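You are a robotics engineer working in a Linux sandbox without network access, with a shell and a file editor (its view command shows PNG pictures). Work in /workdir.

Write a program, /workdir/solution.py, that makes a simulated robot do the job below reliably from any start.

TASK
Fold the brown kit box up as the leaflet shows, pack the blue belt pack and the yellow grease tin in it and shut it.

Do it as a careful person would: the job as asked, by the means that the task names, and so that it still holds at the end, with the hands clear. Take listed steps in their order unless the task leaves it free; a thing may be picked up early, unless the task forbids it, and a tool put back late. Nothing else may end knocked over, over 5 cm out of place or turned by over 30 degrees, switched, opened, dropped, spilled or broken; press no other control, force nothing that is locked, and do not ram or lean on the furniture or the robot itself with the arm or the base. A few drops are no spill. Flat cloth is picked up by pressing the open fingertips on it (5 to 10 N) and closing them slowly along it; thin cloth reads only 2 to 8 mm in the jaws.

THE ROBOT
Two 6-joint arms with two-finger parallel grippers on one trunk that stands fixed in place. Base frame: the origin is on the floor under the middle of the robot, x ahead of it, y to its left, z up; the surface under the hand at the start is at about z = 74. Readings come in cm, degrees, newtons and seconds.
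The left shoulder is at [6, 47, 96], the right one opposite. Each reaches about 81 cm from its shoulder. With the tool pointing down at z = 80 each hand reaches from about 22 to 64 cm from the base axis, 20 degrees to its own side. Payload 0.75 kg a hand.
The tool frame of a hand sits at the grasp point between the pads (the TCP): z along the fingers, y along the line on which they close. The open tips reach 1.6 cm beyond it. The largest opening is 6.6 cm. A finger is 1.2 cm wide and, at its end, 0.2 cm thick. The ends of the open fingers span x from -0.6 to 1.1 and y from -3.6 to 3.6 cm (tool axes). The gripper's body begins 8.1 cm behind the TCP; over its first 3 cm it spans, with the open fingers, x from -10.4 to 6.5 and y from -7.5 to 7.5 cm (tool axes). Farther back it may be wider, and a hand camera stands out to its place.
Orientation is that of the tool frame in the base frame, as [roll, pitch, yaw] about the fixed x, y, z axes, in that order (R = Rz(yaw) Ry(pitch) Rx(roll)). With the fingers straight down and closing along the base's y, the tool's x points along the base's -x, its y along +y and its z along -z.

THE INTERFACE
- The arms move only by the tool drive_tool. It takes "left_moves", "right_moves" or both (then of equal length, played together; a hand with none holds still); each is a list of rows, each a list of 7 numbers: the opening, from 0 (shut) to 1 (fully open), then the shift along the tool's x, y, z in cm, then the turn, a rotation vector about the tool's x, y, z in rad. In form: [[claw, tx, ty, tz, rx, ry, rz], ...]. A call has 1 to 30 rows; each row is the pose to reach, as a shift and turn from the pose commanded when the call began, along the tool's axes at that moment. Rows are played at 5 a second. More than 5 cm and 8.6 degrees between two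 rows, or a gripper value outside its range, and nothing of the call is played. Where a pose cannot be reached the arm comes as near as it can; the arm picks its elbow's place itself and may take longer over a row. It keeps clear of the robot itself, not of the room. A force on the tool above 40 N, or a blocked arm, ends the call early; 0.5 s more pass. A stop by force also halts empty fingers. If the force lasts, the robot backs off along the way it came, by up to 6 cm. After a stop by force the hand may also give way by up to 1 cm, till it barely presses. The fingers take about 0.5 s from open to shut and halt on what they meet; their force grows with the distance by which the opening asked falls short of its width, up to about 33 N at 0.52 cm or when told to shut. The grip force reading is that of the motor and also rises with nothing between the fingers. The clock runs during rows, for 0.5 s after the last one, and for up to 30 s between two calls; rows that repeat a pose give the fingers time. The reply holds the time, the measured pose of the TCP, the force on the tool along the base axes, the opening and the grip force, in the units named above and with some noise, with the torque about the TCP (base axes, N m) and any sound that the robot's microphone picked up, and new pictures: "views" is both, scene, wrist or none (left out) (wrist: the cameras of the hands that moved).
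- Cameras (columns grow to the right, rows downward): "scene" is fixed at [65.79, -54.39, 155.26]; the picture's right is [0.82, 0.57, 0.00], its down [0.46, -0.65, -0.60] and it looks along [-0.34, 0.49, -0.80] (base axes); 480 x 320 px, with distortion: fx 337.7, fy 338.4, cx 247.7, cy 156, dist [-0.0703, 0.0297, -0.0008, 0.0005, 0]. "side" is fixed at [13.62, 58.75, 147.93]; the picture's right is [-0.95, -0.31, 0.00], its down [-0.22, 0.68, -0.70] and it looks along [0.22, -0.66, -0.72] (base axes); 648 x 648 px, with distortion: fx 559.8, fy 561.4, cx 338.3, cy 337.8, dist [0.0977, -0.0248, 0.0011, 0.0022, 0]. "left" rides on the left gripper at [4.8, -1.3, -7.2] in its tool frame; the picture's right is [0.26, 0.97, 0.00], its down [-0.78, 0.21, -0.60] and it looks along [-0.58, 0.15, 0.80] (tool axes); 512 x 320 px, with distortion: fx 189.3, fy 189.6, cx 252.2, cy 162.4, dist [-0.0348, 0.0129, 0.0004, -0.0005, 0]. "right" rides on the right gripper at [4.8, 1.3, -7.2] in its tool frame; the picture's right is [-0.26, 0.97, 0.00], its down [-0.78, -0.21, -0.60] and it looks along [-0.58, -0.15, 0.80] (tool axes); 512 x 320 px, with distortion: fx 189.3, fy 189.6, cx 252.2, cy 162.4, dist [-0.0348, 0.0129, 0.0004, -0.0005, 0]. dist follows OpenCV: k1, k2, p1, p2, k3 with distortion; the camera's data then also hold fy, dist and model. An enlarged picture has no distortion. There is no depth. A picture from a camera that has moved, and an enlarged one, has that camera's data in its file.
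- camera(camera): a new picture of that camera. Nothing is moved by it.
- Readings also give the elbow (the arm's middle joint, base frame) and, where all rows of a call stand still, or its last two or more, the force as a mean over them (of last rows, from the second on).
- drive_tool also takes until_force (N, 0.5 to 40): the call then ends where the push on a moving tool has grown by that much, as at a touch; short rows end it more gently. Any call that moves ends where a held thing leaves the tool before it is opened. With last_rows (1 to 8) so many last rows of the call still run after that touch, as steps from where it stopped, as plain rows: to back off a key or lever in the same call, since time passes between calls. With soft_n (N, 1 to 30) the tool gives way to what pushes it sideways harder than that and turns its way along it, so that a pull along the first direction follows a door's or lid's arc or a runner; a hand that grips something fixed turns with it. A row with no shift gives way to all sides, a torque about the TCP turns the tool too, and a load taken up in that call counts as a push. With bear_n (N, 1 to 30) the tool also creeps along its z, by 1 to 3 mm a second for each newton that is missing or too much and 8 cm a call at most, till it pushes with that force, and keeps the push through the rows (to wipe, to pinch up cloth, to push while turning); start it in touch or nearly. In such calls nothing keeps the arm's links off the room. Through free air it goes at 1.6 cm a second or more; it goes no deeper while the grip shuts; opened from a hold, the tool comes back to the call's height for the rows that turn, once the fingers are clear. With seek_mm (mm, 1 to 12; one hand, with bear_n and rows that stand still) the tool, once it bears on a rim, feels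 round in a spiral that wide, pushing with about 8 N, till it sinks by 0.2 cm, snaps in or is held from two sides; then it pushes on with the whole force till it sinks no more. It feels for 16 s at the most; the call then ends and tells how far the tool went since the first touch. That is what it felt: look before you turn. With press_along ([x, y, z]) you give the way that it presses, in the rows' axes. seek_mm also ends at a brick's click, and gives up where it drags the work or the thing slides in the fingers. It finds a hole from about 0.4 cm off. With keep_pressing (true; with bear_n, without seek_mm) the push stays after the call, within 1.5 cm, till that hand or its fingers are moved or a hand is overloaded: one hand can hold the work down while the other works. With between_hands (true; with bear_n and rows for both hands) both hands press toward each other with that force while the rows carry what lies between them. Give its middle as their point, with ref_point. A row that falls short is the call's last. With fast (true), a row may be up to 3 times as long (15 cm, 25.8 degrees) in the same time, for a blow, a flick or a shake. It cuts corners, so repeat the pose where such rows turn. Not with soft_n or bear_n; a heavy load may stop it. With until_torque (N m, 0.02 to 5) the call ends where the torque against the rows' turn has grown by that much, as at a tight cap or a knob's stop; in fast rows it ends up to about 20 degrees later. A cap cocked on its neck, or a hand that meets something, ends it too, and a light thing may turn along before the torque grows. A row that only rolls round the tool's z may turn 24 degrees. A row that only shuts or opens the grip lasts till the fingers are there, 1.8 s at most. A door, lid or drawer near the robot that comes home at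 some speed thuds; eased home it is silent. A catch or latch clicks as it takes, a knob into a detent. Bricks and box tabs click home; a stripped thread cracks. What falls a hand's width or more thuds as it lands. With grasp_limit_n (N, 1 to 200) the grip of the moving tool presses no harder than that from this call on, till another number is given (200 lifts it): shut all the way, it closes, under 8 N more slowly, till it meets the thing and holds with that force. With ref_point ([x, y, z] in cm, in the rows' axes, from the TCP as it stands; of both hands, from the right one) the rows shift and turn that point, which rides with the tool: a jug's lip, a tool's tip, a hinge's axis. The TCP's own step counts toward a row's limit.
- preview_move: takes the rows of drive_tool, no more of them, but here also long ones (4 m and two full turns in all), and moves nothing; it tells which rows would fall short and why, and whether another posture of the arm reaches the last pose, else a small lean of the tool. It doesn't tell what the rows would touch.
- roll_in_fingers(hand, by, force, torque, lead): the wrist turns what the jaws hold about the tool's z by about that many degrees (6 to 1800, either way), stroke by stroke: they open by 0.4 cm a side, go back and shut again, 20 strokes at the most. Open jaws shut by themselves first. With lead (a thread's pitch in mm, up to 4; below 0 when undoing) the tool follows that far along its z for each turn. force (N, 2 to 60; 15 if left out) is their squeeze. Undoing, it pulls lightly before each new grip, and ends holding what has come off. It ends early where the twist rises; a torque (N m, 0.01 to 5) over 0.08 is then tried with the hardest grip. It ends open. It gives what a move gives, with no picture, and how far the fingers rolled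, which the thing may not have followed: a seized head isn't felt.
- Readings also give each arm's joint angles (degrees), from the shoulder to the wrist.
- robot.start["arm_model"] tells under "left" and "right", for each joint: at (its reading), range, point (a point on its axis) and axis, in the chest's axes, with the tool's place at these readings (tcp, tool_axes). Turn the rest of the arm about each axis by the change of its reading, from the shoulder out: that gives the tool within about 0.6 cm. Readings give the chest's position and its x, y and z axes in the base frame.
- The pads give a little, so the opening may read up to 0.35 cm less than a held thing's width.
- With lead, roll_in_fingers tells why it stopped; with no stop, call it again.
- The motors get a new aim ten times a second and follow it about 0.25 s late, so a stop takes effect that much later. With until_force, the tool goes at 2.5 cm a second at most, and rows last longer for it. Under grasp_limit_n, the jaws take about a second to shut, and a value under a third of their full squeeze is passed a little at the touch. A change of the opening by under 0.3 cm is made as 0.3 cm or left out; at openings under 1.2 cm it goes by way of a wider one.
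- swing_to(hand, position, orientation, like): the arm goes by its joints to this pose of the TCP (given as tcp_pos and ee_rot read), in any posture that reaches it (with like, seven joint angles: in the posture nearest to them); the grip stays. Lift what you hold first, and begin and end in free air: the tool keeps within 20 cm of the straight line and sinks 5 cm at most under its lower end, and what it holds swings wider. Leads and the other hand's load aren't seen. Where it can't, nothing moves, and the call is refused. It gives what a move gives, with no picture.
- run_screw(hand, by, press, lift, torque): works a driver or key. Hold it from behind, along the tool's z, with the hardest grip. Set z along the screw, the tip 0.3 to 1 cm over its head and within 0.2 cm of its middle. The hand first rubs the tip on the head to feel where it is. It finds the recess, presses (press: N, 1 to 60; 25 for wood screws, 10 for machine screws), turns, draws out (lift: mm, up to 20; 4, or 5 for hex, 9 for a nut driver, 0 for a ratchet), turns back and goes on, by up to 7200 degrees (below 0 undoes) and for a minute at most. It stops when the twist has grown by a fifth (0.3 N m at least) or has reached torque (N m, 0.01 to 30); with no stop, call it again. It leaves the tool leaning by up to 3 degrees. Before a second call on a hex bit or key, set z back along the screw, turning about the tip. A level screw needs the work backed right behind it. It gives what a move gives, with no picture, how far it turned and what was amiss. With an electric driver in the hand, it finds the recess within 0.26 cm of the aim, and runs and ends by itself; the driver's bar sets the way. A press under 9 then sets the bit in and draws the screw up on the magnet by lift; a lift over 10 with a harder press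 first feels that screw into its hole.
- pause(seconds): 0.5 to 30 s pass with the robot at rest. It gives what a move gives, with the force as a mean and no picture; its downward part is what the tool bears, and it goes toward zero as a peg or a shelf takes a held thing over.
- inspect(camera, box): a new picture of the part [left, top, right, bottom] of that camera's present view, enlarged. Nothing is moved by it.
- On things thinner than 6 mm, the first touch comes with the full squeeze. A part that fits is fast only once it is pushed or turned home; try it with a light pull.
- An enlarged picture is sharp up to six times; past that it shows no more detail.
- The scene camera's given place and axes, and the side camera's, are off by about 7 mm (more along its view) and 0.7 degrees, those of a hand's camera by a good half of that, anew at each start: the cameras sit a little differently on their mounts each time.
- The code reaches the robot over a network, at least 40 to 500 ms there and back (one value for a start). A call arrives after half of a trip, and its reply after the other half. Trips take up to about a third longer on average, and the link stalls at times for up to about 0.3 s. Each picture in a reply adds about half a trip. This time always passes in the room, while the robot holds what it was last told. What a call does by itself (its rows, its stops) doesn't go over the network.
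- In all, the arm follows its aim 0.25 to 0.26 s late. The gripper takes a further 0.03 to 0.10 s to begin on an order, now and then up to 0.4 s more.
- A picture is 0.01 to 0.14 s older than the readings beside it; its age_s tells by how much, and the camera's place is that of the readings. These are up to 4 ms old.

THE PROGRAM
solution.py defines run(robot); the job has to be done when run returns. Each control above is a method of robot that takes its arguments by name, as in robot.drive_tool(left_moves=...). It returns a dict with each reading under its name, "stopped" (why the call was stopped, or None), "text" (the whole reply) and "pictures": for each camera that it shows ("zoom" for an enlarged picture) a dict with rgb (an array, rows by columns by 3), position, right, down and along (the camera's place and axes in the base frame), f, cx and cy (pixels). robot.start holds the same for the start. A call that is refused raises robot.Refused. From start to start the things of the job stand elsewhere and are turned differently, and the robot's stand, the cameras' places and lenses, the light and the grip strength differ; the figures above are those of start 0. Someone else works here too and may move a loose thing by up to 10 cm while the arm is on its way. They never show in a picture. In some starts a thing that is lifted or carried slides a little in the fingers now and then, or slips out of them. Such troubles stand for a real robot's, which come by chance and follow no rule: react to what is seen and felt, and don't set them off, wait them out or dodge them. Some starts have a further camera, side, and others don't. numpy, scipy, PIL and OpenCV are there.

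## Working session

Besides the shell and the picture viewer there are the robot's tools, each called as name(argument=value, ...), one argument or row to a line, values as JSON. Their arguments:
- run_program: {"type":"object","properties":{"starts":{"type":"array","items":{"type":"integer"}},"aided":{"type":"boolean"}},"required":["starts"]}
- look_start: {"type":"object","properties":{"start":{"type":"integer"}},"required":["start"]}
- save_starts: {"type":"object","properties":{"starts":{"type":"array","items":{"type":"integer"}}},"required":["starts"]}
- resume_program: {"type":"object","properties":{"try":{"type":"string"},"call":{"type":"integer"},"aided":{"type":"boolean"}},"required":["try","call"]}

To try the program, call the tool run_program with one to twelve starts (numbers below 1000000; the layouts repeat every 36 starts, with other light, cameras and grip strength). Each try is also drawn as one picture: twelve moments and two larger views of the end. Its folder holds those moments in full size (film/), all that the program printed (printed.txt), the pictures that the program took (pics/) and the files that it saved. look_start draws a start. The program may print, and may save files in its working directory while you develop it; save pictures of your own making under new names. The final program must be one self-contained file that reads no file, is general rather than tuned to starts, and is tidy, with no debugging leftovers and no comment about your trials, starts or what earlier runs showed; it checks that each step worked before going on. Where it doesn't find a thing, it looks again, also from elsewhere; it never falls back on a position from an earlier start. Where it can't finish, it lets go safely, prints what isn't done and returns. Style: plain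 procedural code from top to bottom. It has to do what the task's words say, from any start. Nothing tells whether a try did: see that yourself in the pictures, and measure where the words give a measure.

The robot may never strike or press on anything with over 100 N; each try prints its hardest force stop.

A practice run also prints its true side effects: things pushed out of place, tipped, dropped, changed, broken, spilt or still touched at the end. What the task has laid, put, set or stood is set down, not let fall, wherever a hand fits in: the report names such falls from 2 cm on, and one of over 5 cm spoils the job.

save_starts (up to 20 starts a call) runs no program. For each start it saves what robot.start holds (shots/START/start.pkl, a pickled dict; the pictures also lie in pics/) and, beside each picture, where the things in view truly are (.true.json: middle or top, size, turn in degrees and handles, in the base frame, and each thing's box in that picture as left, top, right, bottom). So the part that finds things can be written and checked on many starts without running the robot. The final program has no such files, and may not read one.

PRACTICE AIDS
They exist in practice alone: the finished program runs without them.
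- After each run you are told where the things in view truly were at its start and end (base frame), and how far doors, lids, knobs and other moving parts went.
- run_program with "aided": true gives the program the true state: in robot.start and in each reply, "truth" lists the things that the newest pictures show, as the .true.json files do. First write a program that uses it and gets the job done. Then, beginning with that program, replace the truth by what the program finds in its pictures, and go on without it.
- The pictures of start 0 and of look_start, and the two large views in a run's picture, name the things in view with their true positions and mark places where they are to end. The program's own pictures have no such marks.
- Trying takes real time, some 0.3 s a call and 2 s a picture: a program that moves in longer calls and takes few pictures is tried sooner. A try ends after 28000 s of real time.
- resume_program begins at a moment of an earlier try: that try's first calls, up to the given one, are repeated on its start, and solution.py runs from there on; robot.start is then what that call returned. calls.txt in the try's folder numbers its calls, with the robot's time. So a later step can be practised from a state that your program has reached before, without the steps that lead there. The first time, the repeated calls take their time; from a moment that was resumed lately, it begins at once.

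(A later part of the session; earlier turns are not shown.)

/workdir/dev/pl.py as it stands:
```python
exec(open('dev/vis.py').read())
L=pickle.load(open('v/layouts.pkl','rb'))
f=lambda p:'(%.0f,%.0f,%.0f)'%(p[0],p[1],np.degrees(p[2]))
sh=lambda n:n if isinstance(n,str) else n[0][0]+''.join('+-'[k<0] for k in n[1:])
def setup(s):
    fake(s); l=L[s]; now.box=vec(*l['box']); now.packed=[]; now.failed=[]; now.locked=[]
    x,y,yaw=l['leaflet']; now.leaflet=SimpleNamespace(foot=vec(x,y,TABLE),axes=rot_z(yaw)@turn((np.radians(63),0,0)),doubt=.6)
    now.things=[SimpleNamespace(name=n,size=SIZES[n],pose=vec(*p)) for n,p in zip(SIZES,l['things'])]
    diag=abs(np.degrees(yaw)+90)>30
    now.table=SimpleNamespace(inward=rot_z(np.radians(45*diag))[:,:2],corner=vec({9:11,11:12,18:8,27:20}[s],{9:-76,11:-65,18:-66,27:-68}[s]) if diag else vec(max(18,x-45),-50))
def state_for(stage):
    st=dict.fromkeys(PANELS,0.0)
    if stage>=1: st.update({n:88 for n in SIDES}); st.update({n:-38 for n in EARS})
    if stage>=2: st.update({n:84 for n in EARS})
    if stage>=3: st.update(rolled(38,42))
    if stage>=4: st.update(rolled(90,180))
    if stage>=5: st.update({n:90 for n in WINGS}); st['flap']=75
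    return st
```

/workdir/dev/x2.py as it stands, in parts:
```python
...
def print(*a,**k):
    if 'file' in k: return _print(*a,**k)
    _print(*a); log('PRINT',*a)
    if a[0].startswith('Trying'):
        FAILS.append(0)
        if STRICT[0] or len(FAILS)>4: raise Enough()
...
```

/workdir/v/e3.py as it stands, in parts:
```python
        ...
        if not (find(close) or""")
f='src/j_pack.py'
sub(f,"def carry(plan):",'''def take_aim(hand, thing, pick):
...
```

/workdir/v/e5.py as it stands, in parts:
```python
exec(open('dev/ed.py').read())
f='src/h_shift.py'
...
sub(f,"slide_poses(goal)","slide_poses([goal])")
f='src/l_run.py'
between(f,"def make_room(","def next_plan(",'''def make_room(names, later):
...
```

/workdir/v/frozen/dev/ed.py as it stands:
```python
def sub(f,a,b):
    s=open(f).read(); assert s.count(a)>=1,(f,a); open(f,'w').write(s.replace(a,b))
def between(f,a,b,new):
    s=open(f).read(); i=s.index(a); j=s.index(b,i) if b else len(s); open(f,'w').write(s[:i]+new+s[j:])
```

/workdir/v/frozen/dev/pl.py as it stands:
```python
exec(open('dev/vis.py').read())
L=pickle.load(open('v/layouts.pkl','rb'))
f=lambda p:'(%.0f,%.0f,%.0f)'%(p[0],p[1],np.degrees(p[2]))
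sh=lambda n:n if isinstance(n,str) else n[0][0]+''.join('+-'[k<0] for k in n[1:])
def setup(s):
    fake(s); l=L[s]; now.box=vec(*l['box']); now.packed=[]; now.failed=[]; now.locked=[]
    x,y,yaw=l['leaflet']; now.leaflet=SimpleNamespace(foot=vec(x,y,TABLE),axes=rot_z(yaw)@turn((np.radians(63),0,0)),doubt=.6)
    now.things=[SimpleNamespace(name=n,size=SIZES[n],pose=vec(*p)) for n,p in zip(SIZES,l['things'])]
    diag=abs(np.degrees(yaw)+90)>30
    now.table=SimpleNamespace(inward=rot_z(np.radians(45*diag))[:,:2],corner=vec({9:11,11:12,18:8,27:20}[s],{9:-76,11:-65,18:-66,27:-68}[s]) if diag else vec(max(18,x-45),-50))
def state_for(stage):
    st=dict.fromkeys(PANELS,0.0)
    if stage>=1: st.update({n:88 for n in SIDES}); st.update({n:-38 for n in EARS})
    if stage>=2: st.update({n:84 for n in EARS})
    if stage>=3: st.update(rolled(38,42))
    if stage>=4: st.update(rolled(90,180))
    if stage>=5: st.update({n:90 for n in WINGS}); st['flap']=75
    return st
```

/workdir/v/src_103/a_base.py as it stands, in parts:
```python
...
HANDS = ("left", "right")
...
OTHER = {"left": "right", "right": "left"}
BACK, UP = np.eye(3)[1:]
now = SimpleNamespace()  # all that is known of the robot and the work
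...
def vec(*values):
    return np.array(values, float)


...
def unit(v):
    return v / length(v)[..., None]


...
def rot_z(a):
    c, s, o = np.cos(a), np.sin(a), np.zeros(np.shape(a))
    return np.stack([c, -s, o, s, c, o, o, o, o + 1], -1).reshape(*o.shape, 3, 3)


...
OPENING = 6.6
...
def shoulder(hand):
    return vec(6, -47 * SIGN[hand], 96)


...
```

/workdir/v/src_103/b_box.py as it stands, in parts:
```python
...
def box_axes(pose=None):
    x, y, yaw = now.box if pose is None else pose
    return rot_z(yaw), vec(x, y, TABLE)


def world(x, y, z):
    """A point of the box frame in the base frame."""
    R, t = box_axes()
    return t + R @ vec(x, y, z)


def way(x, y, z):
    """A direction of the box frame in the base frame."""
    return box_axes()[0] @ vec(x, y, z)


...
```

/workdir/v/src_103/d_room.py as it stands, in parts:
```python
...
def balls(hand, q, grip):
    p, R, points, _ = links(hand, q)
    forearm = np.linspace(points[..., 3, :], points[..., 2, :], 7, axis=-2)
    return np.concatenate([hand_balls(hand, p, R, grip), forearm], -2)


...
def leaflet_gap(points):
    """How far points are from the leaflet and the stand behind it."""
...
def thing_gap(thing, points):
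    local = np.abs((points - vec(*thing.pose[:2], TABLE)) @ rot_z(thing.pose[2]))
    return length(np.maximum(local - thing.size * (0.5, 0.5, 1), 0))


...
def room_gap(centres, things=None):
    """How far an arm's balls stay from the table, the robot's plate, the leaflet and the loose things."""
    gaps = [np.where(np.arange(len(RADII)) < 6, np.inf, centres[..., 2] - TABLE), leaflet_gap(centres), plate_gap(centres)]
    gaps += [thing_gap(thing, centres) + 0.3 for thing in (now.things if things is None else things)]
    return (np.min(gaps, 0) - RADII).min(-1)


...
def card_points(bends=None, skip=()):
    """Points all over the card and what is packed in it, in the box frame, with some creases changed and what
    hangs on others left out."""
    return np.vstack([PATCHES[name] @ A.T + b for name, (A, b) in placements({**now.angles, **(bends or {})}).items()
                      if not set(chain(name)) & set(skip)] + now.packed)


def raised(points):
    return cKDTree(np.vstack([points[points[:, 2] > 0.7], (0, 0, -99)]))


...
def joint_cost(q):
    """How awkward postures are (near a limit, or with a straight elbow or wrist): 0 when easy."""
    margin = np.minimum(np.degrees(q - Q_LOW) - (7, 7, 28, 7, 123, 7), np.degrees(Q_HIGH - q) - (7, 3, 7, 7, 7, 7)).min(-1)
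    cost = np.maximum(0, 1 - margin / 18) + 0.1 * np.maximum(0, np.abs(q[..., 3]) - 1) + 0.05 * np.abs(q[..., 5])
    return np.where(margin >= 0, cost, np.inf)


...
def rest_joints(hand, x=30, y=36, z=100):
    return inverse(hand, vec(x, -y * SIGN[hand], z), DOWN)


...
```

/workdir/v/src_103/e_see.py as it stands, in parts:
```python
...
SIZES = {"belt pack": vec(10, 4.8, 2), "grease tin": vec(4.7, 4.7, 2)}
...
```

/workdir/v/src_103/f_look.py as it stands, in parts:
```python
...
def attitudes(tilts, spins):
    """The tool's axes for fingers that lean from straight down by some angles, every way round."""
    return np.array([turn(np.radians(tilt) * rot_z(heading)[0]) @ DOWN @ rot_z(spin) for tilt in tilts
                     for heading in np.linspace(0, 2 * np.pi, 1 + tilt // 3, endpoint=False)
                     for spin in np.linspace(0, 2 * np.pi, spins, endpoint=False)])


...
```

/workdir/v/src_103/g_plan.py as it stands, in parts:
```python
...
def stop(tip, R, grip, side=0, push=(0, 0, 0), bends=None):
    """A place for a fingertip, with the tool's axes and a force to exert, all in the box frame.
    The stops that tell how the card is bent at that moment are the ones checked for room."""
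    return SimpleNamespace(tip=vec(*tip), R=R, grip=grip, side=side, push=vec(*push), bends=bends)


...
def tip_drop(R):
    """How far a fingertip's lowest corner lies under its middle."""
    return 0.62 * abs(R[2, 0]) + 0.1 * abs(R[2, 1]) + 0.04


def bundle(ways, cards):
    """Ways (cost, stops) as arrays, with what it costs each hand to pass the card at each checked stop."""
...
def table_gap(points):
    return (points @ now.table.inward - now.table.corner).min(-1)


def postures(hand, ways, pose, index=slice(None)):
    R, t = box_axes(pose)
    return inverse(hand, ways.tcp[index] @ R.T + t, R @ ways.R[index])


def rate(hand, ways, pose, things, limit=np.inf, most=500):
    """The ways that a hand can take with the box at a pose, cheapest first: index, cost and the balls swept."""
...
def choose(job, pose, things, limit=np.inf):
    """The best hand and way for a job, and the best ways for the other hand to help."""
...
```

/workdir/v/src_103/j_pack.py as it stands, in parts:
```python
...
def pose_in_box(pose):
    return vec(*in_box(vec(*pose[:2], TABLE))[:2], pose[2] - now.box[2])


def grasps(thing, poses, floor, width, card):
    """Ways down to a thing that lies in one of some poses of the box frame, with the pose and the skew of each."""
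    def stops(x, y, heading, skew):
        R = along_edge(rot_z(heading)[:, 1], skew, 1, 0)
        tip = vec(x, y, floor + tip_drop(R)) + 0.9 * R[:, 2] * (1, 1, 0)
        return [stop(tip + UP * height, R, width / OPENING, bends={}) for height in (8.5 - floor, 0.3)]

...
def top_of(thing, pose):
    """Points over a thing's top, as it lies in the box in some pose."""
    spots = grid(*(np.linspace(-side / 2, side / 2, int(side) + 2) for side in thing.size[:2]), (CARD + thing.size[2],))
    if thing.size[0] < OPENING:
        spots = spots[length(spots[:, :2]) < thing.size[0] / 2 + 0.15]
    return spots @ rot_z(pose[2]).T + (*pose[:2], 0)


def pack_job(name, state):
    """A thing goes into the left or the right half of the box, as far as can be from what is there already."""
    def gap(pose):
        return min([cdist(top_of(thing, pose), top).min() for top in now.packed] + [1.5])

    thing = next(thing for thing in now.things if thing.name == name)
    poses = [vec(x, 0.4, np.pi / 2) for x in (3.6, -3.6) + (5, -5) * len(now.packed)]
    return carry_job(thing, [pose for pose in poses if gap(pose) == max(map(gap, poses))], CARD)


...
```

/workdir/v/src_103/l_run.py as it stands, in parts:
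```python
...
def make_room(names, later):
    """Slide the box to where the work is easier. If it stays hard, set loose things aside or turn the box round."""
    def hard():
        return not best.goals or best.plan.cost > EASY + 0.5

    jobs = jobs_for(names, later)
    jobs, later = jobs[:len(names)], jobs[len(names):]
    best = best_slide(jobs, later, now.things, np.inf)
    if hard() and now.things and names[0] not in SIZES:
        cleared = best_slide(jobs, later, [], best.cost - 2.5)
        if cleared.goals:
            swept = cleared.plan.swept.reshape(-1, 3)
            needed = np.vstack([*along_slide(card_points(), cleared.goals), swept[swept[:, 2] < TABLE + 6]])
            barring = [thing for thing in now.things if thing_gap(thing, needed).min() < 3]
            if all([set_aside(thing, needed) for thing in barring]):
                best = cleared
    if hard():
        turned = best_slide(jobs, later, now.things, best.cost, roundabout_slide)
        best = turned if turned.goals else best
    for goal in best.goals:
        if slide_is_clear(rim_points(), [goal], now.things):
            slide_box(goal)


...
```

```bash
cd /workdir && cat src/f_look.py
```

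```text
# ---------------------------------------------------------------- choosing where to look from

def attitudes(tilts, spins):
    """The tool's axes for fingers that lean from straight down by some angles, every way round."""
    return np.array([turn(np.radians(tilt) * rot_z(heading)[0]) @ DOWN @ rot_z(spin) for tilt in tilts
                     for heading in np.linspace(0, 2 * np.pi, 1 + tilt // 3, endpoint=False)
                     for spin in np.linspace(0, 2 * np.pi, spins, endpoint=False)])


VIEWING = attitudes((0, 14, 28), 10)


def vantages(hand, eyes):
    """For each of some places, the postures in free air that put a hand's camera there."""
    card = raised(card_points())
    for eye in eyes:
        q = inverse(hand, eye - VIEWING @ now.arm[hand].camera.at, VIEWING)
        q = q[np.isfinite(joint_cost(q))]
        q = q[free_gap(hand, q, 1, card) > 3] if len(q) else q
        if len(q):
            yield eye, q


def shown(hand, eye, q, points):
    """Which points a hand's camera would show from each of some postures."""
    other = now.arm[OTHER[hand]]
    pixels = project(now.arm[hand].camera.cam, (points - eye) @ camera_pose(hand, q)[1])
    clear = cv2.erode(past_fingers(hand, OPENING), np.ones((15, 15)))
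    return sample(clear, pixels, 0) * in_sight(eye, points, balls(OTHER[hand], other.q, other.grip))


def telling_spots(eye, name, angle):
    """The spots on the table that would look different from an eye if a crease had another angle."""
    differing = silhouette(eye, now.angles, 0.7) != silhouette(eye, {**now.angles, name: angle}, 0.7)
    return np.argwhere(differing.T[..., None]) * 0.7 - (REACH, REACH, 0)


def box_views(hand, name=None):
    """Postures for a look at the box, and how well each would tell its pose and the angle of one crease."""
    R, t = box_axes()
    qs, merits = [np.zeros((0, 6))], [np.zeros(0)]
    for eye, q in vantages(hand, grid(range(-12, 13, 6), range(-14, 29, 7), (25, 33)) @ R.T + t):
        _, _, points, out = outline(in_box(eye), now.angles)
        seen = shown(hand, eye, q, points @ R.T + t)
        pulls = np.c_[out, (points[:, 0] * out[:, 1] - points[:, 1] * out[:, 0]) / 12]
        pulls *= (np.where(points[:, 2] < 1, 25, 12) / length(points - in_box(eye)))[:, None]
        merit = np.log(np.linalg.eigvalsh(np.einsum("vp,pi,pj->vij", seen, pulls, pulls))[:, 0] + 0.1)
        if name:
            angle = now.angles[name]
            areas = [shown(hand, eye, q, telling_spots(in_box(eye), name, other) @ R.T + t).sum(1) / 2
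                     for other in ((angle - 15, 0) if angle > 15 else (angle + 20, angle + 60))]
            merit += 1.5 * np.log(0.5 + np.min(areas, 0).clip(0, 15))
        qs.append(q)
        merits.append(merit - 0.5 * joint_cost(q))
    return np.vstack(qs), np.concatenate(merits)


def thing_views(hand, thing):
    """Postures for a look at a loose thing, the better the closer, and the less the arm has to change."""
    centre = vec(*thing.pose[:2], TABLE + 1)
    ring = centre + grid((-1, 0, 1), (-1, 0, 1), (0,)) * (thing.size / 2 + 1) @ rot_z(thing.pose[2]).T
    qs, merits = [np.zeros((0, 6))], [np.zeros(0)]
    for eye, q in vantages(hand, centre + grid(range(-12, 13, 4), range(-12, 13, 4), (17, 22, 28))):
        awkward = length(eye - centre) / 5 + 0.5 * joint_cost(q) + length(q - now.arm[hand].q)
        qs.append(q)
        merits.append(2 * shown(hand, eye, q, ring).sum(1) - awkward)
    return np.vstack(qs), np.concatenate(merits)


def pictures_from(views, count):
    """Take pictures from the best of some postures of either hand, each time from somewhere else."""
    views = {hand: (q, merits - 0.25 * length(q - now.arm[hand].q)) for hand, (q, merits) in views.items() if len(q)}
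    for _ in range(count if views else 0):
        hand = max(views, key=lambda h: views[h][1].max())
        q, merits = views[hand]
        card = raised(card_points())
        best = np.argsort(-merits)[:60]
        best = best[free_gap(hand, q[best], 1, card) > 2]
        if len(best):
            travel(hand, q[best[0]], 1, rest=3)
            yield shoot(hand)
        merits -= 3 * np.exp(-length(q - now.arm[hand].q) / 0.5) + (len(best) == 0)


# ---------------------------------------------------------------- keeping track of the work

def free_hands():
    return [hand for hand in HANDS if not now.arm[hand].hold]


def read_box(shot, name, margin):
    """Update the box's pose and creases from a picture, if it bears them out. A named crease may be far
    from what is expected, and has to be told by some margin."""
    before, better_by = (now.box, now.angles), margin
    for far in (3, 12):
        now.box = search(shot, before[0], far)
        for _ in range(2 if name else 1):
            if name:
                shape, better_by = guess_shape(shot, name, before[1])
                now.angles = {**now.angles, **shape}
            loose = [crease for crease, angle in now.angles.items() if angle != 0 and crease not in now.locked]
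            fit = fit_outline(shot, now.box, (1, 1, 0.15, 0.25, 0.25, 3), loose)
            now.box = pose_of(fit)
        if fit.share > 0.7 and fit.count > 35 and better_by >= margin:
            now.angles = {crease: min(angle, 100) for crease, angle in fit.angles.items()}
            for thing in now.things:
                seen = spot_thing(shot, thing.name)
                if seen and length(seen.pose[:2] - thing.pose[:2]) > 2:
                    thing.pose = seen.pose
            return True
        now.box, now.angles = before
    return False


def look_at_box(name=None):
    """See where the box is and how it is folded: from more places if need be, and at last all over the table."""
    for count, margin, lost in ((2, 5, False), (3, 4, False), (4, -np.inf, False), (3, -np.inf, True)):
        if lost:
            find_blank(list(look_round(0)))
        views = {hand: box_views(hand, name) for hand in free_hands()}
        if any(read_box(shot, name, margin) for shot in pictures_from(views, count)):
            return
        for hand in HANDS:
            retire(hand)
    raise Trouble("the box can't be made out")


def look_at_thing(thing, hand):
    """See where a loose thing is: with one hand from close by, or else in a new look round."""
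    def find(shots):
        for shot in shots:
            seen = spot_thing(shot, thing.name)
            if seen:
                thing.pose = seen.pose
                return True
        return False

    for _ in range(2):
        expected = thing.pose
        close = pictures_from({hand: thing_views(hand, thing)}, 3)
        if not (find(close) or find(look_round(0)) or find(look_round(1))):
            raise Trouble("the %s can't be found" % thing.name)
        if length(thing.pose[:2] - expected[:2]) < 3:
            return


# ---------------------------------------------------------------- the first look round

def look_round(attempt):
    """Pictures of the whole table from high over it."""
    for hand in HANDS:
        let_go(hand)
        travel(hand, rest_joints(hand, z=107), 1)
    for hand in HANDS[::-1]:
        s, aside = SIGN[hand], (0, 7, -7)[attempt]
        for x, y, tilt, heading, spin in ((26, 28, 0, 0, 0), (35, 27, 18, 0, -25), (30, 14, 32, 0, 0),
                                          (34, 6, 15, 40, 10), (28, 10, 0, 0, 40)):
            R = turn(np.radians(tilt) * rot_z(np.radians(s * heading - 90))[:, 0]) @ DOWN @ rot_z(np.radians(s * spin))
            travel(hand, inverse(hand, vec(x + abs(aside) / 2, -s * (y + aside), 109), R), 1, rest=3)
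            yield shoot(hand)
        travel(hand, rest_joints(hand, z=107), 1)


def fit_blank(shots, pose, far):
    fits = [fit_outline(shot, search(shot, pose, far) if far else pose, (2, 2, 1.5, 3, 3, 3)) for shot in shots]
    return [fit for fit in fits if fit.share > 0.75 and fit.count > 45]


def find_blank(shots):
    """Find the blank anywhere in reach, and which of its ends is the lid."""
    middle, turns = vec(38, 5, 0), np.radians(np.arange(0, 360, 5))
    scores = sum(maximum_filter(score, (3, 5, 5), mode=("wrap", "nearest", "nearest")) + 0.2 * score
                 for score in (matches(shot, middle, turns, 26) for shot in shots))
    first = best_match(scores, middle, turns)
    second = best_match(scores * (np.cos(middle[2] + turns - first[2]) < -0.9)[:, None, None], middle, turns)
    now.box, fits = max(((pose, fit_blank(shots, pose, 6)) for pose in (first, second)),
                        key=lambda found: sum(fit.count for fit in found[1]))
    return fits


def calibrate(fits):
    """Find the joints' offsets, the cameras' true places and the blank's pose that agree with all pictures."""
    seen = []
    for fit in fits:
        eye, axes = viewpoint(fit.shot)
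        lever = np.eye(6)
        lever[:3, 3:] = np.radians(np.cross((eye - fit.origin) @ fit.axes, np.eye(3)).T)
        spread = np.linalg.inv(fit.information) + lever @ np.diag(np.repeat((0.05, 0.15), 3) ** 2) @ lever.T
        seen.append((fit.shot, (fit.origin - eye) @ axes, axes.T @ fit.axes, np.linalg.inv(np.linalg.cholesky(spread))))
    doubt = np.tile(np.r_[np.radians(np.full(6, 2)), 0.25, 0.25, 0.7, np.radians(np.full(3, 0.4))], 2)

    def misses(x):
        R, t = box_axes(now.box + x[24:])
        errors = dict(zip(HANDS, (x[:24] * doubt).reshape(2, 12)))
        rows = [x[:24]]
        for shot, origin, blank, weight in seen:
            eye, axes = camera_pose(shot.hand, shot.q + errors[shot.hand][:6], errors[shot.hand][6:])
            rows.append(weight @ np.r_[(eye + axes @ origin - t) @ R, np.degrees(rotvec_of(R.T @ axes @ blank))])
        return np.concatenate(rows)

    x = least_squares(misses, least_squares(misses, np.zeros(27)).x, loss="soft_l1", f_scale=2).x
    now.box = now.box + x[24:]
    for hand, error in zip(HANDS, (x[:24] * doubt).reshape(2, 12)):
        arm = now.arm[hand]
        arm.q = arm.q + error[:6] - arm.offset
        arm.offset, arm.camera.error = error[:6], error[6:]


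def close_pictures(hand, taken):
    """Pictures of the blank from postures that differ as much as can be."""
    q, merits = box_views(hand)
    q = q[merits > merits.max() - 1.3] if len(q) else q
    chosen = [shot.q for shot in taken if shot.hand == hand] + [now.arm[hand].q]
    for _ in range(6 if len(q) else 0):
        chosen.append(q[cdist(q * (2, 2, 2, 1, 1.5, 0.7), np.array(chosen) * (2, 2, 2, 1, 1.5, 0.7)).min(1).argmax()])
    left, shots = chosen[-6:], []
    while left:
        travel(hand, left.pop(np.argmin(length(np.array(left) - now.arm[hand].q))), 1, rest=3)
        shots.append(shoot(hand))
    retire(hand)
    return shots


def survey():
    """Find the blank, the leaflet, the table's edge and the two things, and calibrate the arms on the blank."""
    for attempt in range(3):
        shots = list(look_round(attempt))
        fits = find_blank(shots)
        if {fit.shot.hand for fit in fits} != set(HANDS):
            continue
        calibrate(fits)
        now.leaflet = find_leaflet(shots, 2.5)
        for hand in HANDS:
            shots += close_pictures(hand, shots)
        calibrate(fit_blank(shots, now.box, 3))
        fits = fit_blank(shots, now.box, 0)
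        if len(fits) < 12 or max(length(fit.origin - box_axes()[1]) for fit in fits) > 1.5:
            continue
        calibrate(fits)
        now.leaflet = None
        sightings = [[seen for seen in (spot_thing(shot, name) for shot in shots) if seen] for name in SIZES]
        if all(sightings):
            now.things = [min(seen, key=lambda thing: thing.slant) for seen in sightings]
            now.leaflet = find_leaflet(shots, 0.6)
            now.table = find_table(shots)
            return
    raise Trouble("the blank and the things to pack can't be made out")
```

```bash
cd /workdir && cat src/h_shift.py; sed -n 1,60p src/i_fold.py
```

```text
# ---------------------------------------------------------------- sliding the box

DRAG_FORCE = 11
TRUNK = 10  # card that is pushed under the robot's plate must stay this far ahead
EASY = 2.3  # for a plan that costs more, a better place is sought for the box
SPAN = vec(1, 1, 22)  # how far the card's ends go for each change of its pose
DRAG_PLACES = {"floor": FLOOR_PLACES, "back": LID_PLACES, "front": grid((-6, 0, 6), (-10.3, -16.3))}
CHANCE = np.random.default_rng(0)


def slide_poses(goals, pace=0.8):
    """The poses that the box passes on straight slides to each of some goals in turn."""
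    return np.vstack([np.linspace(a, b, int(length((b - a) * SPAN) / pace) + 2) for a, b in zip([now.box, *goals], goals)])


def along_slide(points, goals):
    """Where points of the box frame are at some moments of such slides."""
    poses = slide_poses(goals, 3)
    return points @ np.swapaxes(rot_z(poses[:, 2]), 1, 2) + (poses * (1, 1, 0) + UP * TABLE)[:, None]


def rim_points():
    return folded(RIM_PANEL, RIM, now.angles)[::2, 0]


def slide_is_clear(rim, goals, things):
    """Whether the card slides without nearing the leaflet, the robot, the table's edge or a loose thing,
    and without straying to the back of the table, where other things stand."""
    points = along_slide(rim, goals)
    gaps = [leaflet_gap(points), points[..., 0] - TRUNK, np.where(rim[:, 2] > SLOT, plate_gap(points), np.inf),
            table_gap(along_slide(np.zeros((1, 3)), goals)) - 8, (now.leaflet.foot - points) @ now.table.inward[:, 0] + 6]
    gaps = np.array([gap.min(1) for gap in gaps + [thing_gap(thing, points) for thing in things]])
    return (gaps >= np.minimum(gaps[:, :1] - 0.2, 1.3)).all()


def straight_slide():
    anywhere = vec(39, 0, now.box[2]) + CHANCE.uniform(-1, 1, 3) * (14, 24, 1.3)
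    return [now.box + (anywhere - now.box) * CHANCE.choice((0.3, 1, 1))]


def roundabout_slide():
    """A slide in two legs that turns the box a long way round."""
    swing = CHANCE.uniform(1.3, 3.8) * CHANCE.choice((1, -1))
    return [vec(*CHANCE.uniform((28, -24), (53, 16)), now.box[2] + share * swing) for share in (CHANCE.uniform(0, 0.7), 1)]


def best_slide(jobs, later, things, bound, propose=straight_slide):
    """Search by chance, far and wide and then round the best find, for a slide after which one of some jobs
    is easy, and as many of the others and the later ones as can be."""
    def consider(goals, total=0.5):
        total += length(np.diff([now.box, *goals], axis=0) * SPAN).sum() / 30
        if total >= best.cost or not slide_is_clear(rim, goals, things):
            return False
        limit = min(3 * EASY, 1 + (best.cost - total) / 2)
        plans = sorted((choose(job, goals[-1], things, max(limit, EASY)) for job in jobs), key=lambda plan: plan.cost)
        total += 2 * max(0, plans[0].cost - 1) if plans[0].hand else np.inf
        total += sum(0.6 * np.clip(plan.cost - 1, 0, EASY - 1) for plan in plans[1:])
        for job in later:
            if total < best.cost:
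                total += 0.4 * max(0, choose(job, goals[-1], things, EASY).cost - 1)
        if total < best.cost:
            best.cost, best.goals, best.plan = total, goals, plans[0]
        return True

    rim, best, tried = rim_points(), SimpleNamespace(cost=bound, goals=[]), 0
    consider([now.box], 0)
    for _ in range(4000):
        tried += consider(propose())
        if tried > (80 if best.goals else 400):
            break
    for spread in np.geomspace(5, 0.7, 60) if best.goals else ():
        consider([goal + CHANCE.normal(0, spread, 3) / SPAN for goal in best.goals])
    return best


def rate_slide(hand, ways, goal):
    """The ways that a hand can keep to while the box slides to a pose, cheapest first, as rate gives them."""
    costs = np.full((3, len(ways.stops)), np.inf)
    swept = np.zeros((len(ways.stops), 3, len(RADII), 3))
    poses = np.linspace(now.box, goal, 3)
    for k, pose in enumerate(poses):
        index, costs_there, swept_there = rate(hand, ways, pose, now.things, 3, len(ways.stops))
        costs[k, index], swept[index, k] = costs_there, swept_there[:, 0]
    costs[:, np.ptp([postures(hand, ways, pose)[:, 0, 5] for pose in poses], axis=0) > 2] = np.inf
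    index = np.argsort(costs.max(0))[:400]
    return index, costs.max(0)[index], swept[index]


def tow(goal):
    """Pinch a raised side wall and slide the box to a pose by it; tell whether a hand was found that can do so."""
    def pinch(name, shift, R, width, rise=0):
        tip = hinge(name)[0] + (0, shift, 3.2 + rise + tip_drop(R))
        return stop(tip, R, width / OPENING, bends={} if width else None)

    ways = [(abs(skew) / 90 + abs(shift) / 12, [pinch(name, shift, R, *how) for how in ((4, 3.5), (4, 0), (0, 0))])
            for name in SIDES if abs(now.angles[name] - 90) < 15
            for shift, skew, side in product((0, -4, 4), SKEWS, (1, -1))
            for R in [along_edge(PANELS[name].out, skew, side, 0)]]
    if not ways:
        return False
    ways = bundle(ways, [(raised(card_points()),)] * 2)
    cost, hand, i = min((costs[0], hand, index[0]) for hand in HANDS for index, costs, _ in [rate_slide(hand, ways, goal)])
    if np.isinf(cost):
        return False
    stops = ways.stops[i]
    retire(OTHER[hand])
    approach(hand, stops[0], 0.1)
    follow(hand, stops, rest=3)
    if jaws(hand) > 0.08:
        play({hand: line(hand, [in_world(stops[2], pose) for pose in slide_poses([goal])])}, rest=2)
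        now.box = goal
    follow(hand, [stops[1]], rest=2)
    follow(hand, [stops[0]], rest=0)
    return True


def drag_holds(goal):
    """Places far apart at which both hands can press on flat card all the way to a pose, or None."""
    places = [places for name, places in DRAG_PLACES.items() if now.angles[name] < 8]
    ways = bundle(holds_on(np.vstack(places), DRAG_FORCE), [(raised(card_points()),)])
    (lefts, left_costs, left_swept), (rights, right_costs, right_swept) = (rate_slide(hand, ways, goal) for hand in HANDS)
    best = 8, None
    for left, cost, swept in zip(lefts, left_costs, left_swept):
        total = cost + right_costs + 25 / (length(ways.tip[rights, 0] - ways.tip[left, 0]) + 0.1)
        near = np.flatnonzero(total < best[0])
        if len(near):
            gaps = np.min([arm_gap(right_swept[near, k], swept[k]) for k in range(3)], 0)
            total = total[near] + tightness(gaps - 1.5, 3)
            if total.min() < best[0]:
                best = total.min(), {"left": ways.stops[left][0], "right": ways.stops[rights[near[total.argmin()]]][0]}
    return best[1]


def drag(goal):
    """Press on the card with both hands and slide it to a pose; tell whether places were found to do so."""
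    holds = drag_holds(goal)
    if not holds:
        return False
    for hand in HANDS:
        retire(hand)
    if all(touch_down(hand, s) for hand, s in holds.items()):
        paths = {}
        for hand, s in holds.items():
            places = [in_world(s, pose) for pose in slide_poses([goal])]
            ahead = 0.45 * DRAG_FORCE * unit(places[-1][0] - places[0][0] + 1e-6)
            paths[hand] = line(hand, places[:1] + [(p, R, grip, push + ahead) for p, R, grip, push in places])
        play(paths, rest=2)
        now.box = goal
    for hand in HANDS:
        let_go(hand)
    return True


def slide_box(goal):
    """Slide the box to a pose, in as many legs as it takes."""
    for hand in HANDS:
        let_go(hand)
    far = np.inf
    for near in (0.5, 1.5, 1.5, 1.5, 1.5, 1.5):
        before, far = far, length((goal - now.box) * SPAN)
        legs = [now.box + (goal - now.box) * share for share in (1, 0.5, 0.25)]
        short = [now.box + (leg - now.box) * min(1, 18 / (far + 0.1)) for leg in legs]
        if not (near < far < before - 1 and (any(map(tow, legs)) or any(map(drag, short)))):
            return
        look_at_box()

# ---------------------------------------------------------------- raising walls, wings and the flap

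PRISE_FORCE, PRESS_FORCE = 12, 30
SKEWS = (0, 12, -12, 24, -24, 36, -36, 46, -46)
# For each kind of panel: how far it is bent, with what force at the most, and the angle at which it then rests.
FOLDS = {"side": (170, 22, 90), "wing": (172, 15, 92), "flap": (136, 9, 75), "top": (120, 0, 0)}


def along_edge(out, skew, side, lean):
    """Axes for a hand whose fingers close across an edge, with the finger on one side outermost:
    tilted along the edge by skew, and outward by lean."""
    skew, lean = np.radians([skew, lean])
    down = -np.sin(lean) * out - np.cos(lean) * UP
    return frame(np.cos(skew) * down + np.sin(skew) * vec(-out[1], out[0], 0),
                 side * (np.cos(lean) * out - np.sin(lean) * UP))


def spoke(out, angle):
    return out * np.cos(np.radians(angle)) + UP * np.sin(np.radians(angle))


def hinge(name):
    """The foot of a crease's middle, the way out from it, and how far out the edge lies that it is lifted by."""
    panel = PANELS["inner" if name == "top" else name]
    return panel.pivot * (1, 1, 0), panel.out, ((panel.outline - panel.pivot[:2]) @ panel.out[:2]).max()


def prise_stops(name, shift, R, side):
    """The outer finger comes down on the table and slides against a flat panel's edge."""
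    root, out, width = hinge(name)
    root = root + shift * PANELS[name].axis + UP * tip_drop(R)
    return [stop(root + out * (width + 0.8) + 0.3 * UP, R, 1, side, bends={}),
            stop(root + out * (width + 0.8), R, 1, side, -2.5 * UP),
            stop(root + out * width, R, 1, side, -6 * out - 2 * UP),
            stop(root + width * spoke(out, 20), R, 1, side, -PRISE_FORCE * out, {name: 20}),
            stop(root + width * spoke(out, 60), R, 1, side, bends={name: 60})]


def crease_stops(name, shift, R, side):
    """The outer finger gets under a lifted panel and turns it well past upright, since card springs back."""
    def at(radius, angle, rise, push=(0, 0, 0), bends=None):
        return stop(root + radius * spoke(out, angle) + UP * rise, R, 1, side, push, bends)

    (root, out, width), most = hinge(name), FOLDS[kind(name)][0]
    root = root + shift * PANELS[name].axis + UP * tip_drop(R)
    stops = [at(width + 0.9, 0, 0.35, bends={name: 20})]
    stops += [at(width, a, -1.4, -3 * out, {name: a} if a == 90 else None) for a in range(20, 91, 14)]
    stops += [at(width - 1.4, a, 0.4 * np.sin(np.radians(a - 90)), a / 30 * spoke(out, a + 90), {name: a} if a == most else None)
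              for a in np.linspace(90, most, 6)[1:]]
    return stops + [at(width, most - 25, 0.6), at(width, min(115, most - 25), 2.2, bends={name: 90})]


def panel_job(name, state):
    out = PANELS[name].out
    shifts = -out[0] * vec(1, 3) if name in WINGS else (0, -3, 3)
    ways = [(abs(skew) / 90 + abs(shift) / 15 + (lean > 7) * 0.15 + (second != 10) * 0.2,
             prise_stops(name, shift, along_edge(out, skew, side, lean), side)
             + crease_stops(name, shift, along_edge(out, skew, side, second), side))
            for shift, skew, side, (lean, second) in product(shifts, SKEWS, (1, -1), ((7, 10), (7, 0), (14, 10), (14, 22)))]
```

```bash
cd /workdir && cat > v/q8.py <<'E'
exec(open('dev/pl.py').read())
np.set_printoptions(suppress=True,precision=1,linewidth=150)
setup(18); now.leaflet=None
for skews in ((0,14,-14,28,-28,42,-42),(48,-48),(53,-53),(57,-57)):
    GRIP_SKEWS=skews
    for t in now.things:
      for yaw in ((0,30,60,90) if t.size[0]>6 else (0,)):
        o=[]
        for d in range(64,82,2):
            a=np.radians(-35); t.pose=vec(*(shoulder('left')[:2]+d*vec(np.cos(a),np.sin(a))),a+np.radians(yaw))
            picks=grasps(t,[pose_in_box(t.pose)],0,OPENING,card_points()[:0])
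            o+=['%d:%.1f'%(d,np.min(rate('left',picks,now.box,[])[1],initial=99))]
        print(skews[-1],t.name,yaw,*o)
E
python3 v/q8.py
```

```text
-42 belt pack 0 64:0.7 66:1.0 68:1.6 70:1.3 72:99.0 74:99.0 76:99.0 78:99.0 80:99.0
-42 belt pack 30 64:0.9 66:1.2 68:1.4 70:99.0 72:99.0 74:99.0 76:99.0 78:99.0 80:99.0
-42 belt pack 60 64:99.0 66:99.0 68:99.0 70:99.0 72:99.0 74:99.0 76:99.0 78:99.0 80:99.0
-42 belt pack 90 64:99.0 66:99.0 68:99.0 70:99.0 72:99.0 74:99.0 76:99.0 78:99.0 80:99.0
-42 grease tin 0 64:0.7 66:1.0 68:1.2 70:1.3 72:99.0 74:99.0 76:99.0 78:99.0 80:99.0
-48 belt pack 0 64:99.0 66:99.0 68:99.0 70:99.0 72:99.0 74:99.0 76:99.0 78:99.0 80:99.0
-48 belt pack 30 64:1.1 66:1.2 68:1.4 70:99.0 72:99.0 74:99.0 76:99.0 78:99.0 80:99.0
-48 belt pack 60 64:99.0 66:99.0 68:99.0 70:99.0 72:99.0 74:99.0 76:99.0 78:99.0 80:99.0
-48 belt pack 90 64:99.0 66:99.0 68:99.0 70:99.0 72:99.0 74:99.0 76:99.0 78:99.0 80:99.0
-48 grease tin 0 64:1.2 66:1.4 68:1.5 70:1.5 72:99.0 74:99.0 76:99.0 78:99.0 80:99.0
-53 belt pack 0 64:99.0 66:99.0 68:99.0 70:99.0 72:99.0 74:99.0 76:99.0 78:99.0 80:99.0
-53 belt pack 30 64:1.4 66:1.6 68:1.8 70:99.0 72:99.0 74:99.0 76:99.0 78:99.0 80:99.0
-53 belt pack 60 64:99.0 66:99.0 68:99.0 70:99.0 72:99.0 74:99.0 76:99.0 78:99.0 80:99.0
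-53 belt pack 90 64:99.0 66:99.0 68:99.0 70:99.0 72:99.0 74:99.0 76:99.0 78:99.0 80:99.0
-53 grease tin 0 64:1.6 66:1.8 68:1.9 70:1.8 72:99.0 74:99.0 76:99.0 78:99.0 80:99.0
-57 belt pack 0 64:99.0 66:99.0 68:99.0 70:99.0 72:99.0 74:99.0 76:99.0 78:99.0 80:99.0
-57 belt pack 30 64:2.3 66:2.5 68:2.6 70:99.0 72:99.0 74:99.0 76:99.0 78:99.0 80:99.0
-57 belt pack 60 64:99.0 66:99.0 68:99.0 70:99.0 72:99.0 74:99.0 76:99.0 78:99.0 80:99.0
-57 belt pack 90 64:99.0 66:99.0 68:99.0 70:99.0 72:99.0 74:99.0 76:99.0 78:99.0 80:99.0
-57 grease tin 0 64:2.5 66:2.6 68:2.7 70:2.7 72:99.0 74:99.0 76:99.0 78:99.0 80:99.0
```

```bash
cd /workdir && cat dev/ed.py && python3 - <<'E'
exec(open('dev/ed.py').read())
sub('src/j_pack.py','''def pack_job(name, state):''','''def draw_free(thing):
    """Press on a thing that can't be grasped where it lies, and draw it along the table to where it can."""
    def cost_at(goal):
        R, t = box_axes()
        tops = np.array([top_of(thing, pose) for pose in np.linspace(start, goal, 8)])
        gaps = [cKDTree(card[:, :2]).query(tops[..., :2])[0], leaflet_gap(tops @ R.T + t), table_gap(tops @ R.T + t)]
        gaps = np.min(gaps + [thing_gap(other, tops @ R.T + t) for other in others], (0, 2))
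        picks = grasps(thing, [goal], 0, OPENING, card)
        costs = np.concatenate([rate(hand, picks, now.box, others)[1] for hand in HANDS])
        return costs.min(initial=np.inf) if gaps.min() > min(gaps[0] - 0.3, 1.5) else np.inf

    start, card, others = pose_in_box(thing.pose), card_points(), [other for other in now.things if other is not thing]
    goals = [start + far * rot_z(heading)[0] for far in (6, 12) for heading in np.radians(np.arange(0, 360, 30))]
    ways = [(cost, [stop((x, y, thing.size[2] + tip_drop(R)), R, 0, 0, -4 * UP, {}) for x, y, _ in (start, goal)])
            for goal in goals for cost in [cost_at(goal)] for R in attitudes((0, 25, 42, 52), 8)]
    plan = choose(SimpleNamespace(name="draw", work=bundle(ways, [(raised(card),)] * 2), helps=[], card=card), now.box, others)
    if plan.hand:
        let_go(plan.hand)
        retire(OTHER[plan.hand])
        if touch_down(plan.hand, plan.stops[0]):
            follow(plan.hand, plan.stops, rest=2)
            thing.pose = vec(*world(*plan.stops[1].tip)[:2], thing.pose[2])
        let_go(plan.hand)
        look_at_thing(thing, plan.hand)


def pack_job(name, state):''')
sub('src/l_run.py','''    jobs, later = jobs[:len(names)], jobs[len(names):]
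''','''    jobs, later = jobs[:len(names)], jobs[len(names):]
    if names[0] in SIZES and not any(len(index) for index, _, _ in jobs[0].picks.rated.values()):
        return draw_free(jobs[0].thing)
''')
E
cat > v/q9.py <<'E'
exec(open('dev/pl.py').read())
np.set_printoptions(suppress=True,precision=1,linewidth=150)
setup(18); now.angles=state_for(5); now.box=vec(42,-8,0)
for h in HANDS: now.arm[h].load=0; now.arm[h].q=rest_joints(h)
def touch_down(h,s): print('   ',h,world(*s.tip),way(*s.R[:,2]),end=''); return True
def follow(h,stops,**k): print(' ->',world(*stops[1].tip))
def let_go(h): pass
def retire(h): pass
def look_at_thing(*a): pass
ths=now.things
for t in ths:
  now.things=[t]
  for d in range(68,80,2):
    a=np.radians(-30); t.pose=vec(*(shoulder('left')[:2]+d*vec(np.cos(a),np.sin(a))),a+np.radians(90))
    t0=time.process_time(); print(t.name,d,f(t.pose)); draw_free(t); print('%.1fs'%(time.process_time()-t0))
E
python3 v/q9.py
```

```text
def sub(f,a,b):
    s=open(f).read(); assert s.count(a)>=1,(f,a); open(f,'w').write(s.replace(a,b))
def between(f,a,b,new):
    s=open(f).read(); i=s.index(a); j=s.index(b,i) if b else len(s); open(f,'w').write(s[:i]+new+s[j:])
belt pack 68 (65,13,60)
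0.5s
belt pack 70 (67,12,60)
0.5s
belt pack 72 (68,11,60)
0.5s
belt pack 74 (70,10,60)
0.5s
belt pack 76 (72,9,60)
0.5s
belt pack 78 (74,8,60)
0.4s
grease tin 68 (65,13,60)
0.7s
grease tin 70 (67,12,60)
0.7s
grease tin 72 (68,11,60)
0.7s
grease tin 74 (70,10,60)
0.7s
grease tin 76 (72,9,60)
0.7s
grease tin 78 (74,8,60)
0.7s
```

```bash
cd /workdir && cat >> v/q9.py <<'E'
print(now.leaflet.foot, now.table.corner, now.table.inward, leaflet_gap(vec(66,4,76)), table_gap(vec(66,4,76)))
E
sed -i 's/a=np.radians(-30)/a=np.radians(-36)/; s/now.box=vec(42,-8,0)/now.box=vec(40,-8,0)/' v/q9.py; python3 v/q9.py; grep -h leaflet runs/093_start54/log.txt | head -2; tail -5 runs/093_start54/log.txt | cut -c1-250
```

```text
belt pack 68 (61,7,54)
    left [61.   7.  76.4] [ 0.7 -0.1 -0.7] -> [49.   7.  76.4]
0.5s
belt pack 70 (63,6,54)
    left [62.6  5.9 76.4] [ 0.4 -0.5 -0.7] -> [56.6 -4.5 76.4]
0.5s
belt pack 72 (64,5,54)
0.5s
belt pack 74 (66,4,54)
0.5s
belt pack 76 (67,2,54)
0.5s
belt pack 78 (69,1,54)
0.4s
grease tin 68 (61,7,54)
    left [61.   7.  76.5] [ 0.7 -0.1 -0.7] -> [55.   7.  76.5]
0.7s
grease tin 70 (63,6,54)
    left [62.6  5.9 76.5] [ 0.8 -0.1 -0.6] -> [56.6  5.9 76.5]
0.7s
grease tin 72 (64,5,54)
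    left [64.2  4.7 76.5] [ 0.6 -0.3 -0.7] -> [59.1  1.7 76.5]
0.7s
grease tin 74 (66,4,54)
0.7s
grease tin 76 (67,2,54)
0.7s
grease tin 78 (69,1,54)
0.7s
[48.  24.9 74. ] [  8. -66.] [[ 0.7 -0.7]
 [ 0.7  0.7]
 [ 0.   0. ]] 6.04831003298363 22.159379566434062
  128 leaflet [47.5  27.34 74.  ] edge [0.73 0.68 0.  ] [ 14.49 -62.21] [array([ 57.47, -14.21, 172.2 ]), array([58.3 ,  7.6 , 16.33])]
 1124 FAILED grease tin  (41,-9,-5) e(0.0,0.3,0.2)
 1124 PRINT Trying again, since there is no room to work on the grease tin
 1157 PRINT Trying again, since there is no room to work on the grease tin
 1187 PRINT Trying again, since there is no room to work on the grease tin
 1187 END LS=90 RS=89 LF=90 RF=90 LB=93 RB=92 FW=90 WT=91 IW=88 LW=91 RW=90 FL=69 [([45.2, -9.3, 75.3], -96.0, 0), ([66.3, 4.0, 75.0], -151.0, 0)]
```

```bash
cd /workdir && python3 - <<'E'
exec(open('dev/ed.py').read())
between('src/j_pack.py','def draw_free(thing):','def pack_job','''def draw_free(thing):
    """Press on a thing that can't be grasped where it lies, and draw it along the table to where it can."""
    def cost_after(shift):
        R, t = box_axes()
        tops = np.array([top_of(thing, start + share * shift) for share in np.linspace(0, 1, 8)])
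        gaps = [cKDTree(card[:, :2]).query(tops[..., :2])[0], leaflet_gap(tops @ R.T + t), table_gap(tops @ R.T + t)]
        gaps = np.min(gaps + [thing_gap(other, tops @ R.T + t) for other in others], (0, 2))
        picks = grasps(thing, [start + shift], 0, OPENING, card)
        costs = np.concatenate([rate(hand, picks, now.box, others)[1] for hand in HANDS])
        return costs.min(initial=np.inf) if gaps.min() > min(gaps[0] - 0.3, 1.5) else np.inf

    def stops(shift, R):
        tip = vec(*start[:2], thing.size[2] + tip_drop(R)) + 0.8 * unit(shift)
        return [stop(place, R, 0, 0, -4 * UP, {}) for place in (tip, tip + shift)]

    start, card, others = pose_in_box(thing.pose), card_points(), [other for other in now.things if other is not thing]
    shifts = [far * rot_z(heading)[0] for far in (6, 12) for heading in np.radians(np.arange(0, 360, 30))]
    leaning = attitudes((0, 25, 42, 52), 8)
    ways = [(cost, stops(shift, R)) for shift, cost in zip(shifts, map(cost_after, shifts)) for R in leaning]
    job = SimpleNamespace(name="draw", work=bundle(ways, [(raised(card),)] * 2), helps=[], card=card)
    plan = choose(job, now.box, others)
    if plan.hand:
        let_go(plan.hand)
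        retire(OTHER[plan.hand])
        if touch_down(plan.hand, plan.stops[0]):
            follow(plan.hand, plan.stops, rest=2)
            thing.pose = thing.pose + way(*(plan.stops[1].tip - plan.stops[0].tip))
        let_go(plan.hand)
        look_at_thing(thing, plan.hand)


''')
E
sed -i 's/range(68,80,2)/(70,72,73,74,75)/' v/q9.py; python3 v/q9.py; cat rs.py; ls dev
```

```text
belt pack 70 (63,6,54)
0.3s
belt pack 72 (64,5,54)
0.3s
belt pack 73 (65,4,54)
0.3s
belt pack 74 (66,4,54)
0.4s
belt pack 75 (67,3,54)
0.3s
grease tin 70 (63,6,54)
    left [61.8  5.9 76.5] [ 0.8 -0.1 -0.6] -> [55.8  5.9 76.5]
0.6s
grease tin 72 (64,5,54)
    left [63.4  4.7 76.5] [ 0.8 -0.1 -0.6] -> [57.4  4.7 76.5]
0.5s
grease tin 73 (65,4,54)
    left [64.3  4.1 76.4] [ 0.6 -0.3 -0.7] -> [58.3  4.1 76.4]
0.5s
grease tin 74 (66,4,54)
0.6s
grease tin 75 (67,3,54)
0.6s
[48.  24.9 74. ] [  8. -66.] [[ 0.7 -0.7]
 [ 0.7  0.7]
 [ 0.   0. ]] 6.04831003298363 22.159379566434062
#!/usr/bin/env python3
# rs.py run time extra.py : builds solution.py that restores the checkpoint and calls exp()
import sys,glob,base64,pickle,subprocess,re
run,t=sys.argv[1],float(sys.argv[2])
T=lambda f:float(re.findall(r'([\d.]+)\.pkl',f)[0])
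f=min(glob.glob(f'runs/{run}/ck_*.pkl'),key=lambda f:abs(T(f)-t))
L=[l.split() for l in open(f'runs/{run}/calls.txt') if l[:1].isdigit()]
m=re.findall(r'ck_(\d+)_',f)
n=int(m[0]) if m else max(int(l[0]) for l in L if float(l[1])<T(f)+.5)
st=pickle.load(open(f,'rb'))
for a in st['arm'].values(): a.camera.cam={**a.camera.cam,'rgb':a.camera.cam['rgb'][...,:0]}; a.camera.cam.pop('truth',None)
open('v/resume.py','w').write('''
def run(robot):
    restore(robot,%r,%d)
    try: exp()
    except Enough: pass
    except Exception: log(traceback.format_exc())
    finally: log('END',angs(),things_true()); dump()
'''%(base64.b64encode(pickle.dumps(st)),n))
subprocess.run(['./mk.sh','dev/x2.py','v/resume.py']+sys.argv[3:])
print('call',n,[l for l in L if int(l[0])==n],f)
ck.py
collect1.py
devlib.py
e1.py
e10.py
e11.py
e12.py
e13.py
e14.py
e15.py
e16.py
e17.py
e18.py
e19.py
e2.py
e20.py
e21.py
e22.py
e23.py
e24.py
e25.py
e26.py
e27.py
e3.py
e4.py
e5.py
e6.py
e7.py
e8.py
e9.py
ed.py
geo.py
kin.py
lib0.py
lib1.py
lidlib.py
maps.py
mont.py
off.py
ortho.py
pl.py
sheet.py
sim.py
strict.py
summ.py
t1.py
t10.py
t11.py
t12.py
t13.py
t14.py
t15.py
t16.py
t17.py
t18.py
t19.py
t2.py
t20.py
t21.py
t22.py
t23.py
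t24.py
t25.py
t26.py
t3.py
t4.py
t5.py
t6.py
t7.py
t8.py
t9.py
util.py
vis.py
x1.py
x2.py
y1.py
y2.py
y3.py
y4.py
y5.py
y6.py
y7.py
y8.py
y9.py
y90.py
y91.py
y92.py
y93.py
y94.py
y95.py
y96.py
y97.py
y98.py
```

```bash
cd /workdir && cat > v/q10.py <<'E'
exec(open('v/q9.py').read().split('ths=now.things')[0])
_b=bundle
def bundle(ways,c):
    r=_b(ways,c)
    if len(ways)>1000:
        print(np.array([w[0] for w in ways]).reshape(24,-1)[:,0])
        q=postures('left',r,now.box); jc=joint_cost(q).max(1); print('reach',np.isfinite(q).all((1,2)).sum(),'jc',np.isfinite(jc).sum(),np.isfinite(jc+r.costs['left']).sum())
        i=np.isfinite(jc+r.costs['left']); print(room_gap(balls('left',q[i],0),[]).min(1), np.degrees(q[i][:,0,1]))
    return r
ths=now.things
for t in ths:
  now.things=[t]
  for d in (70,74):
    a=np.radians(-36); t.pose=vec(*(shoulder('left')[:2]+d*vec(np.cos(a),np.sin(a))),a+np.radians(90))
    print(t.name,d,f(t.pose)); draw_free(t)
E
python3 v/q10.py
```

```text
belt pack 70 (63,6,54)
[inf inf inf inf inf inf inf inf inf inf inf inf inf inf inf 1.4 2.3 inf inf inf inf inf inf inf]
reach 1176 jc 341 3
[ 1.1 -0.4 -3.5] [61.7 61.8 61.6]
belt pack 74 (66,4,54)
[inf inf inf inf inf inf inf inf inf inf inf inf inf inf inf inf 1.3 inf inf inf inf inf inf inf]
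reach 566 jc 9 0
[] []
grease tin 70 (63,6,54)
[inf inf inf inf 1.5 1.3 1.  inf inf inf inf inf inf inf inf 1.3 1.2 inf inf inf inf inf inf inf]
reach 1176 jc 341 64
[ 2.5  2.7  3.4  2.5  2.7 -0.   0.  -0.6 -0.8  1.1 -0.4 -3.5 -3.6  3.6 -3.6 -2.8 -1.6 -2.4 -3.6 -3.6  3.7  3.8  3.9  3.8  3.3  3.8  2.5  2.7  3.4
  2.5  2.7  0.   0.  -0.5 -0.8  1.1 -0.4 -3.5 -3.6  3.4  2.7  3.6 -3.6 -2.8 -1.6 -2.8 -3.6  3.5  3.5  3.6  3.5  3.3  3.5  3.4  3.2  2.7  3.4 -3.6
 -1.7 -2.8 -3.6  1.1 -0.4 -3.5] [60.1 60.2 60.3 60.2 59.8 59.9 60.2 62.1 61.9 61.7 61.8 61.6 62.1 62.3 66.2 65.7 65.3 65.3 65.5 66.1 65.3 65.7 66.  65.4 64.9 65.  59.1 59.2 59.3
 59.3 58.8 59.  59.2 61.1 60.9 60.7 60.8 60.6 61.1 61.4 62.2 61.4 65.1 64.6 64.3 64.3 64.5 64.2 64.6 64.9 64.4 63.9 64.  60.7 60.9 61.4 60.7 64.4
 63.6 63.6 63.8 61.7 61.8 61.6]
    left [61.8  5.9 76.5] [ 0.8 -0.1 -0.6] -> [55.8  5.9 76.5]
grease tin 74 (66,4,54)
[inf inf inf inf inf inf 1.5 2.9 inf inf inf inf inf inf inf 1.9 1.2 1.4 0.9 0.8 inf inf inf inf]
reach 566 jc 9 0
[] []
```

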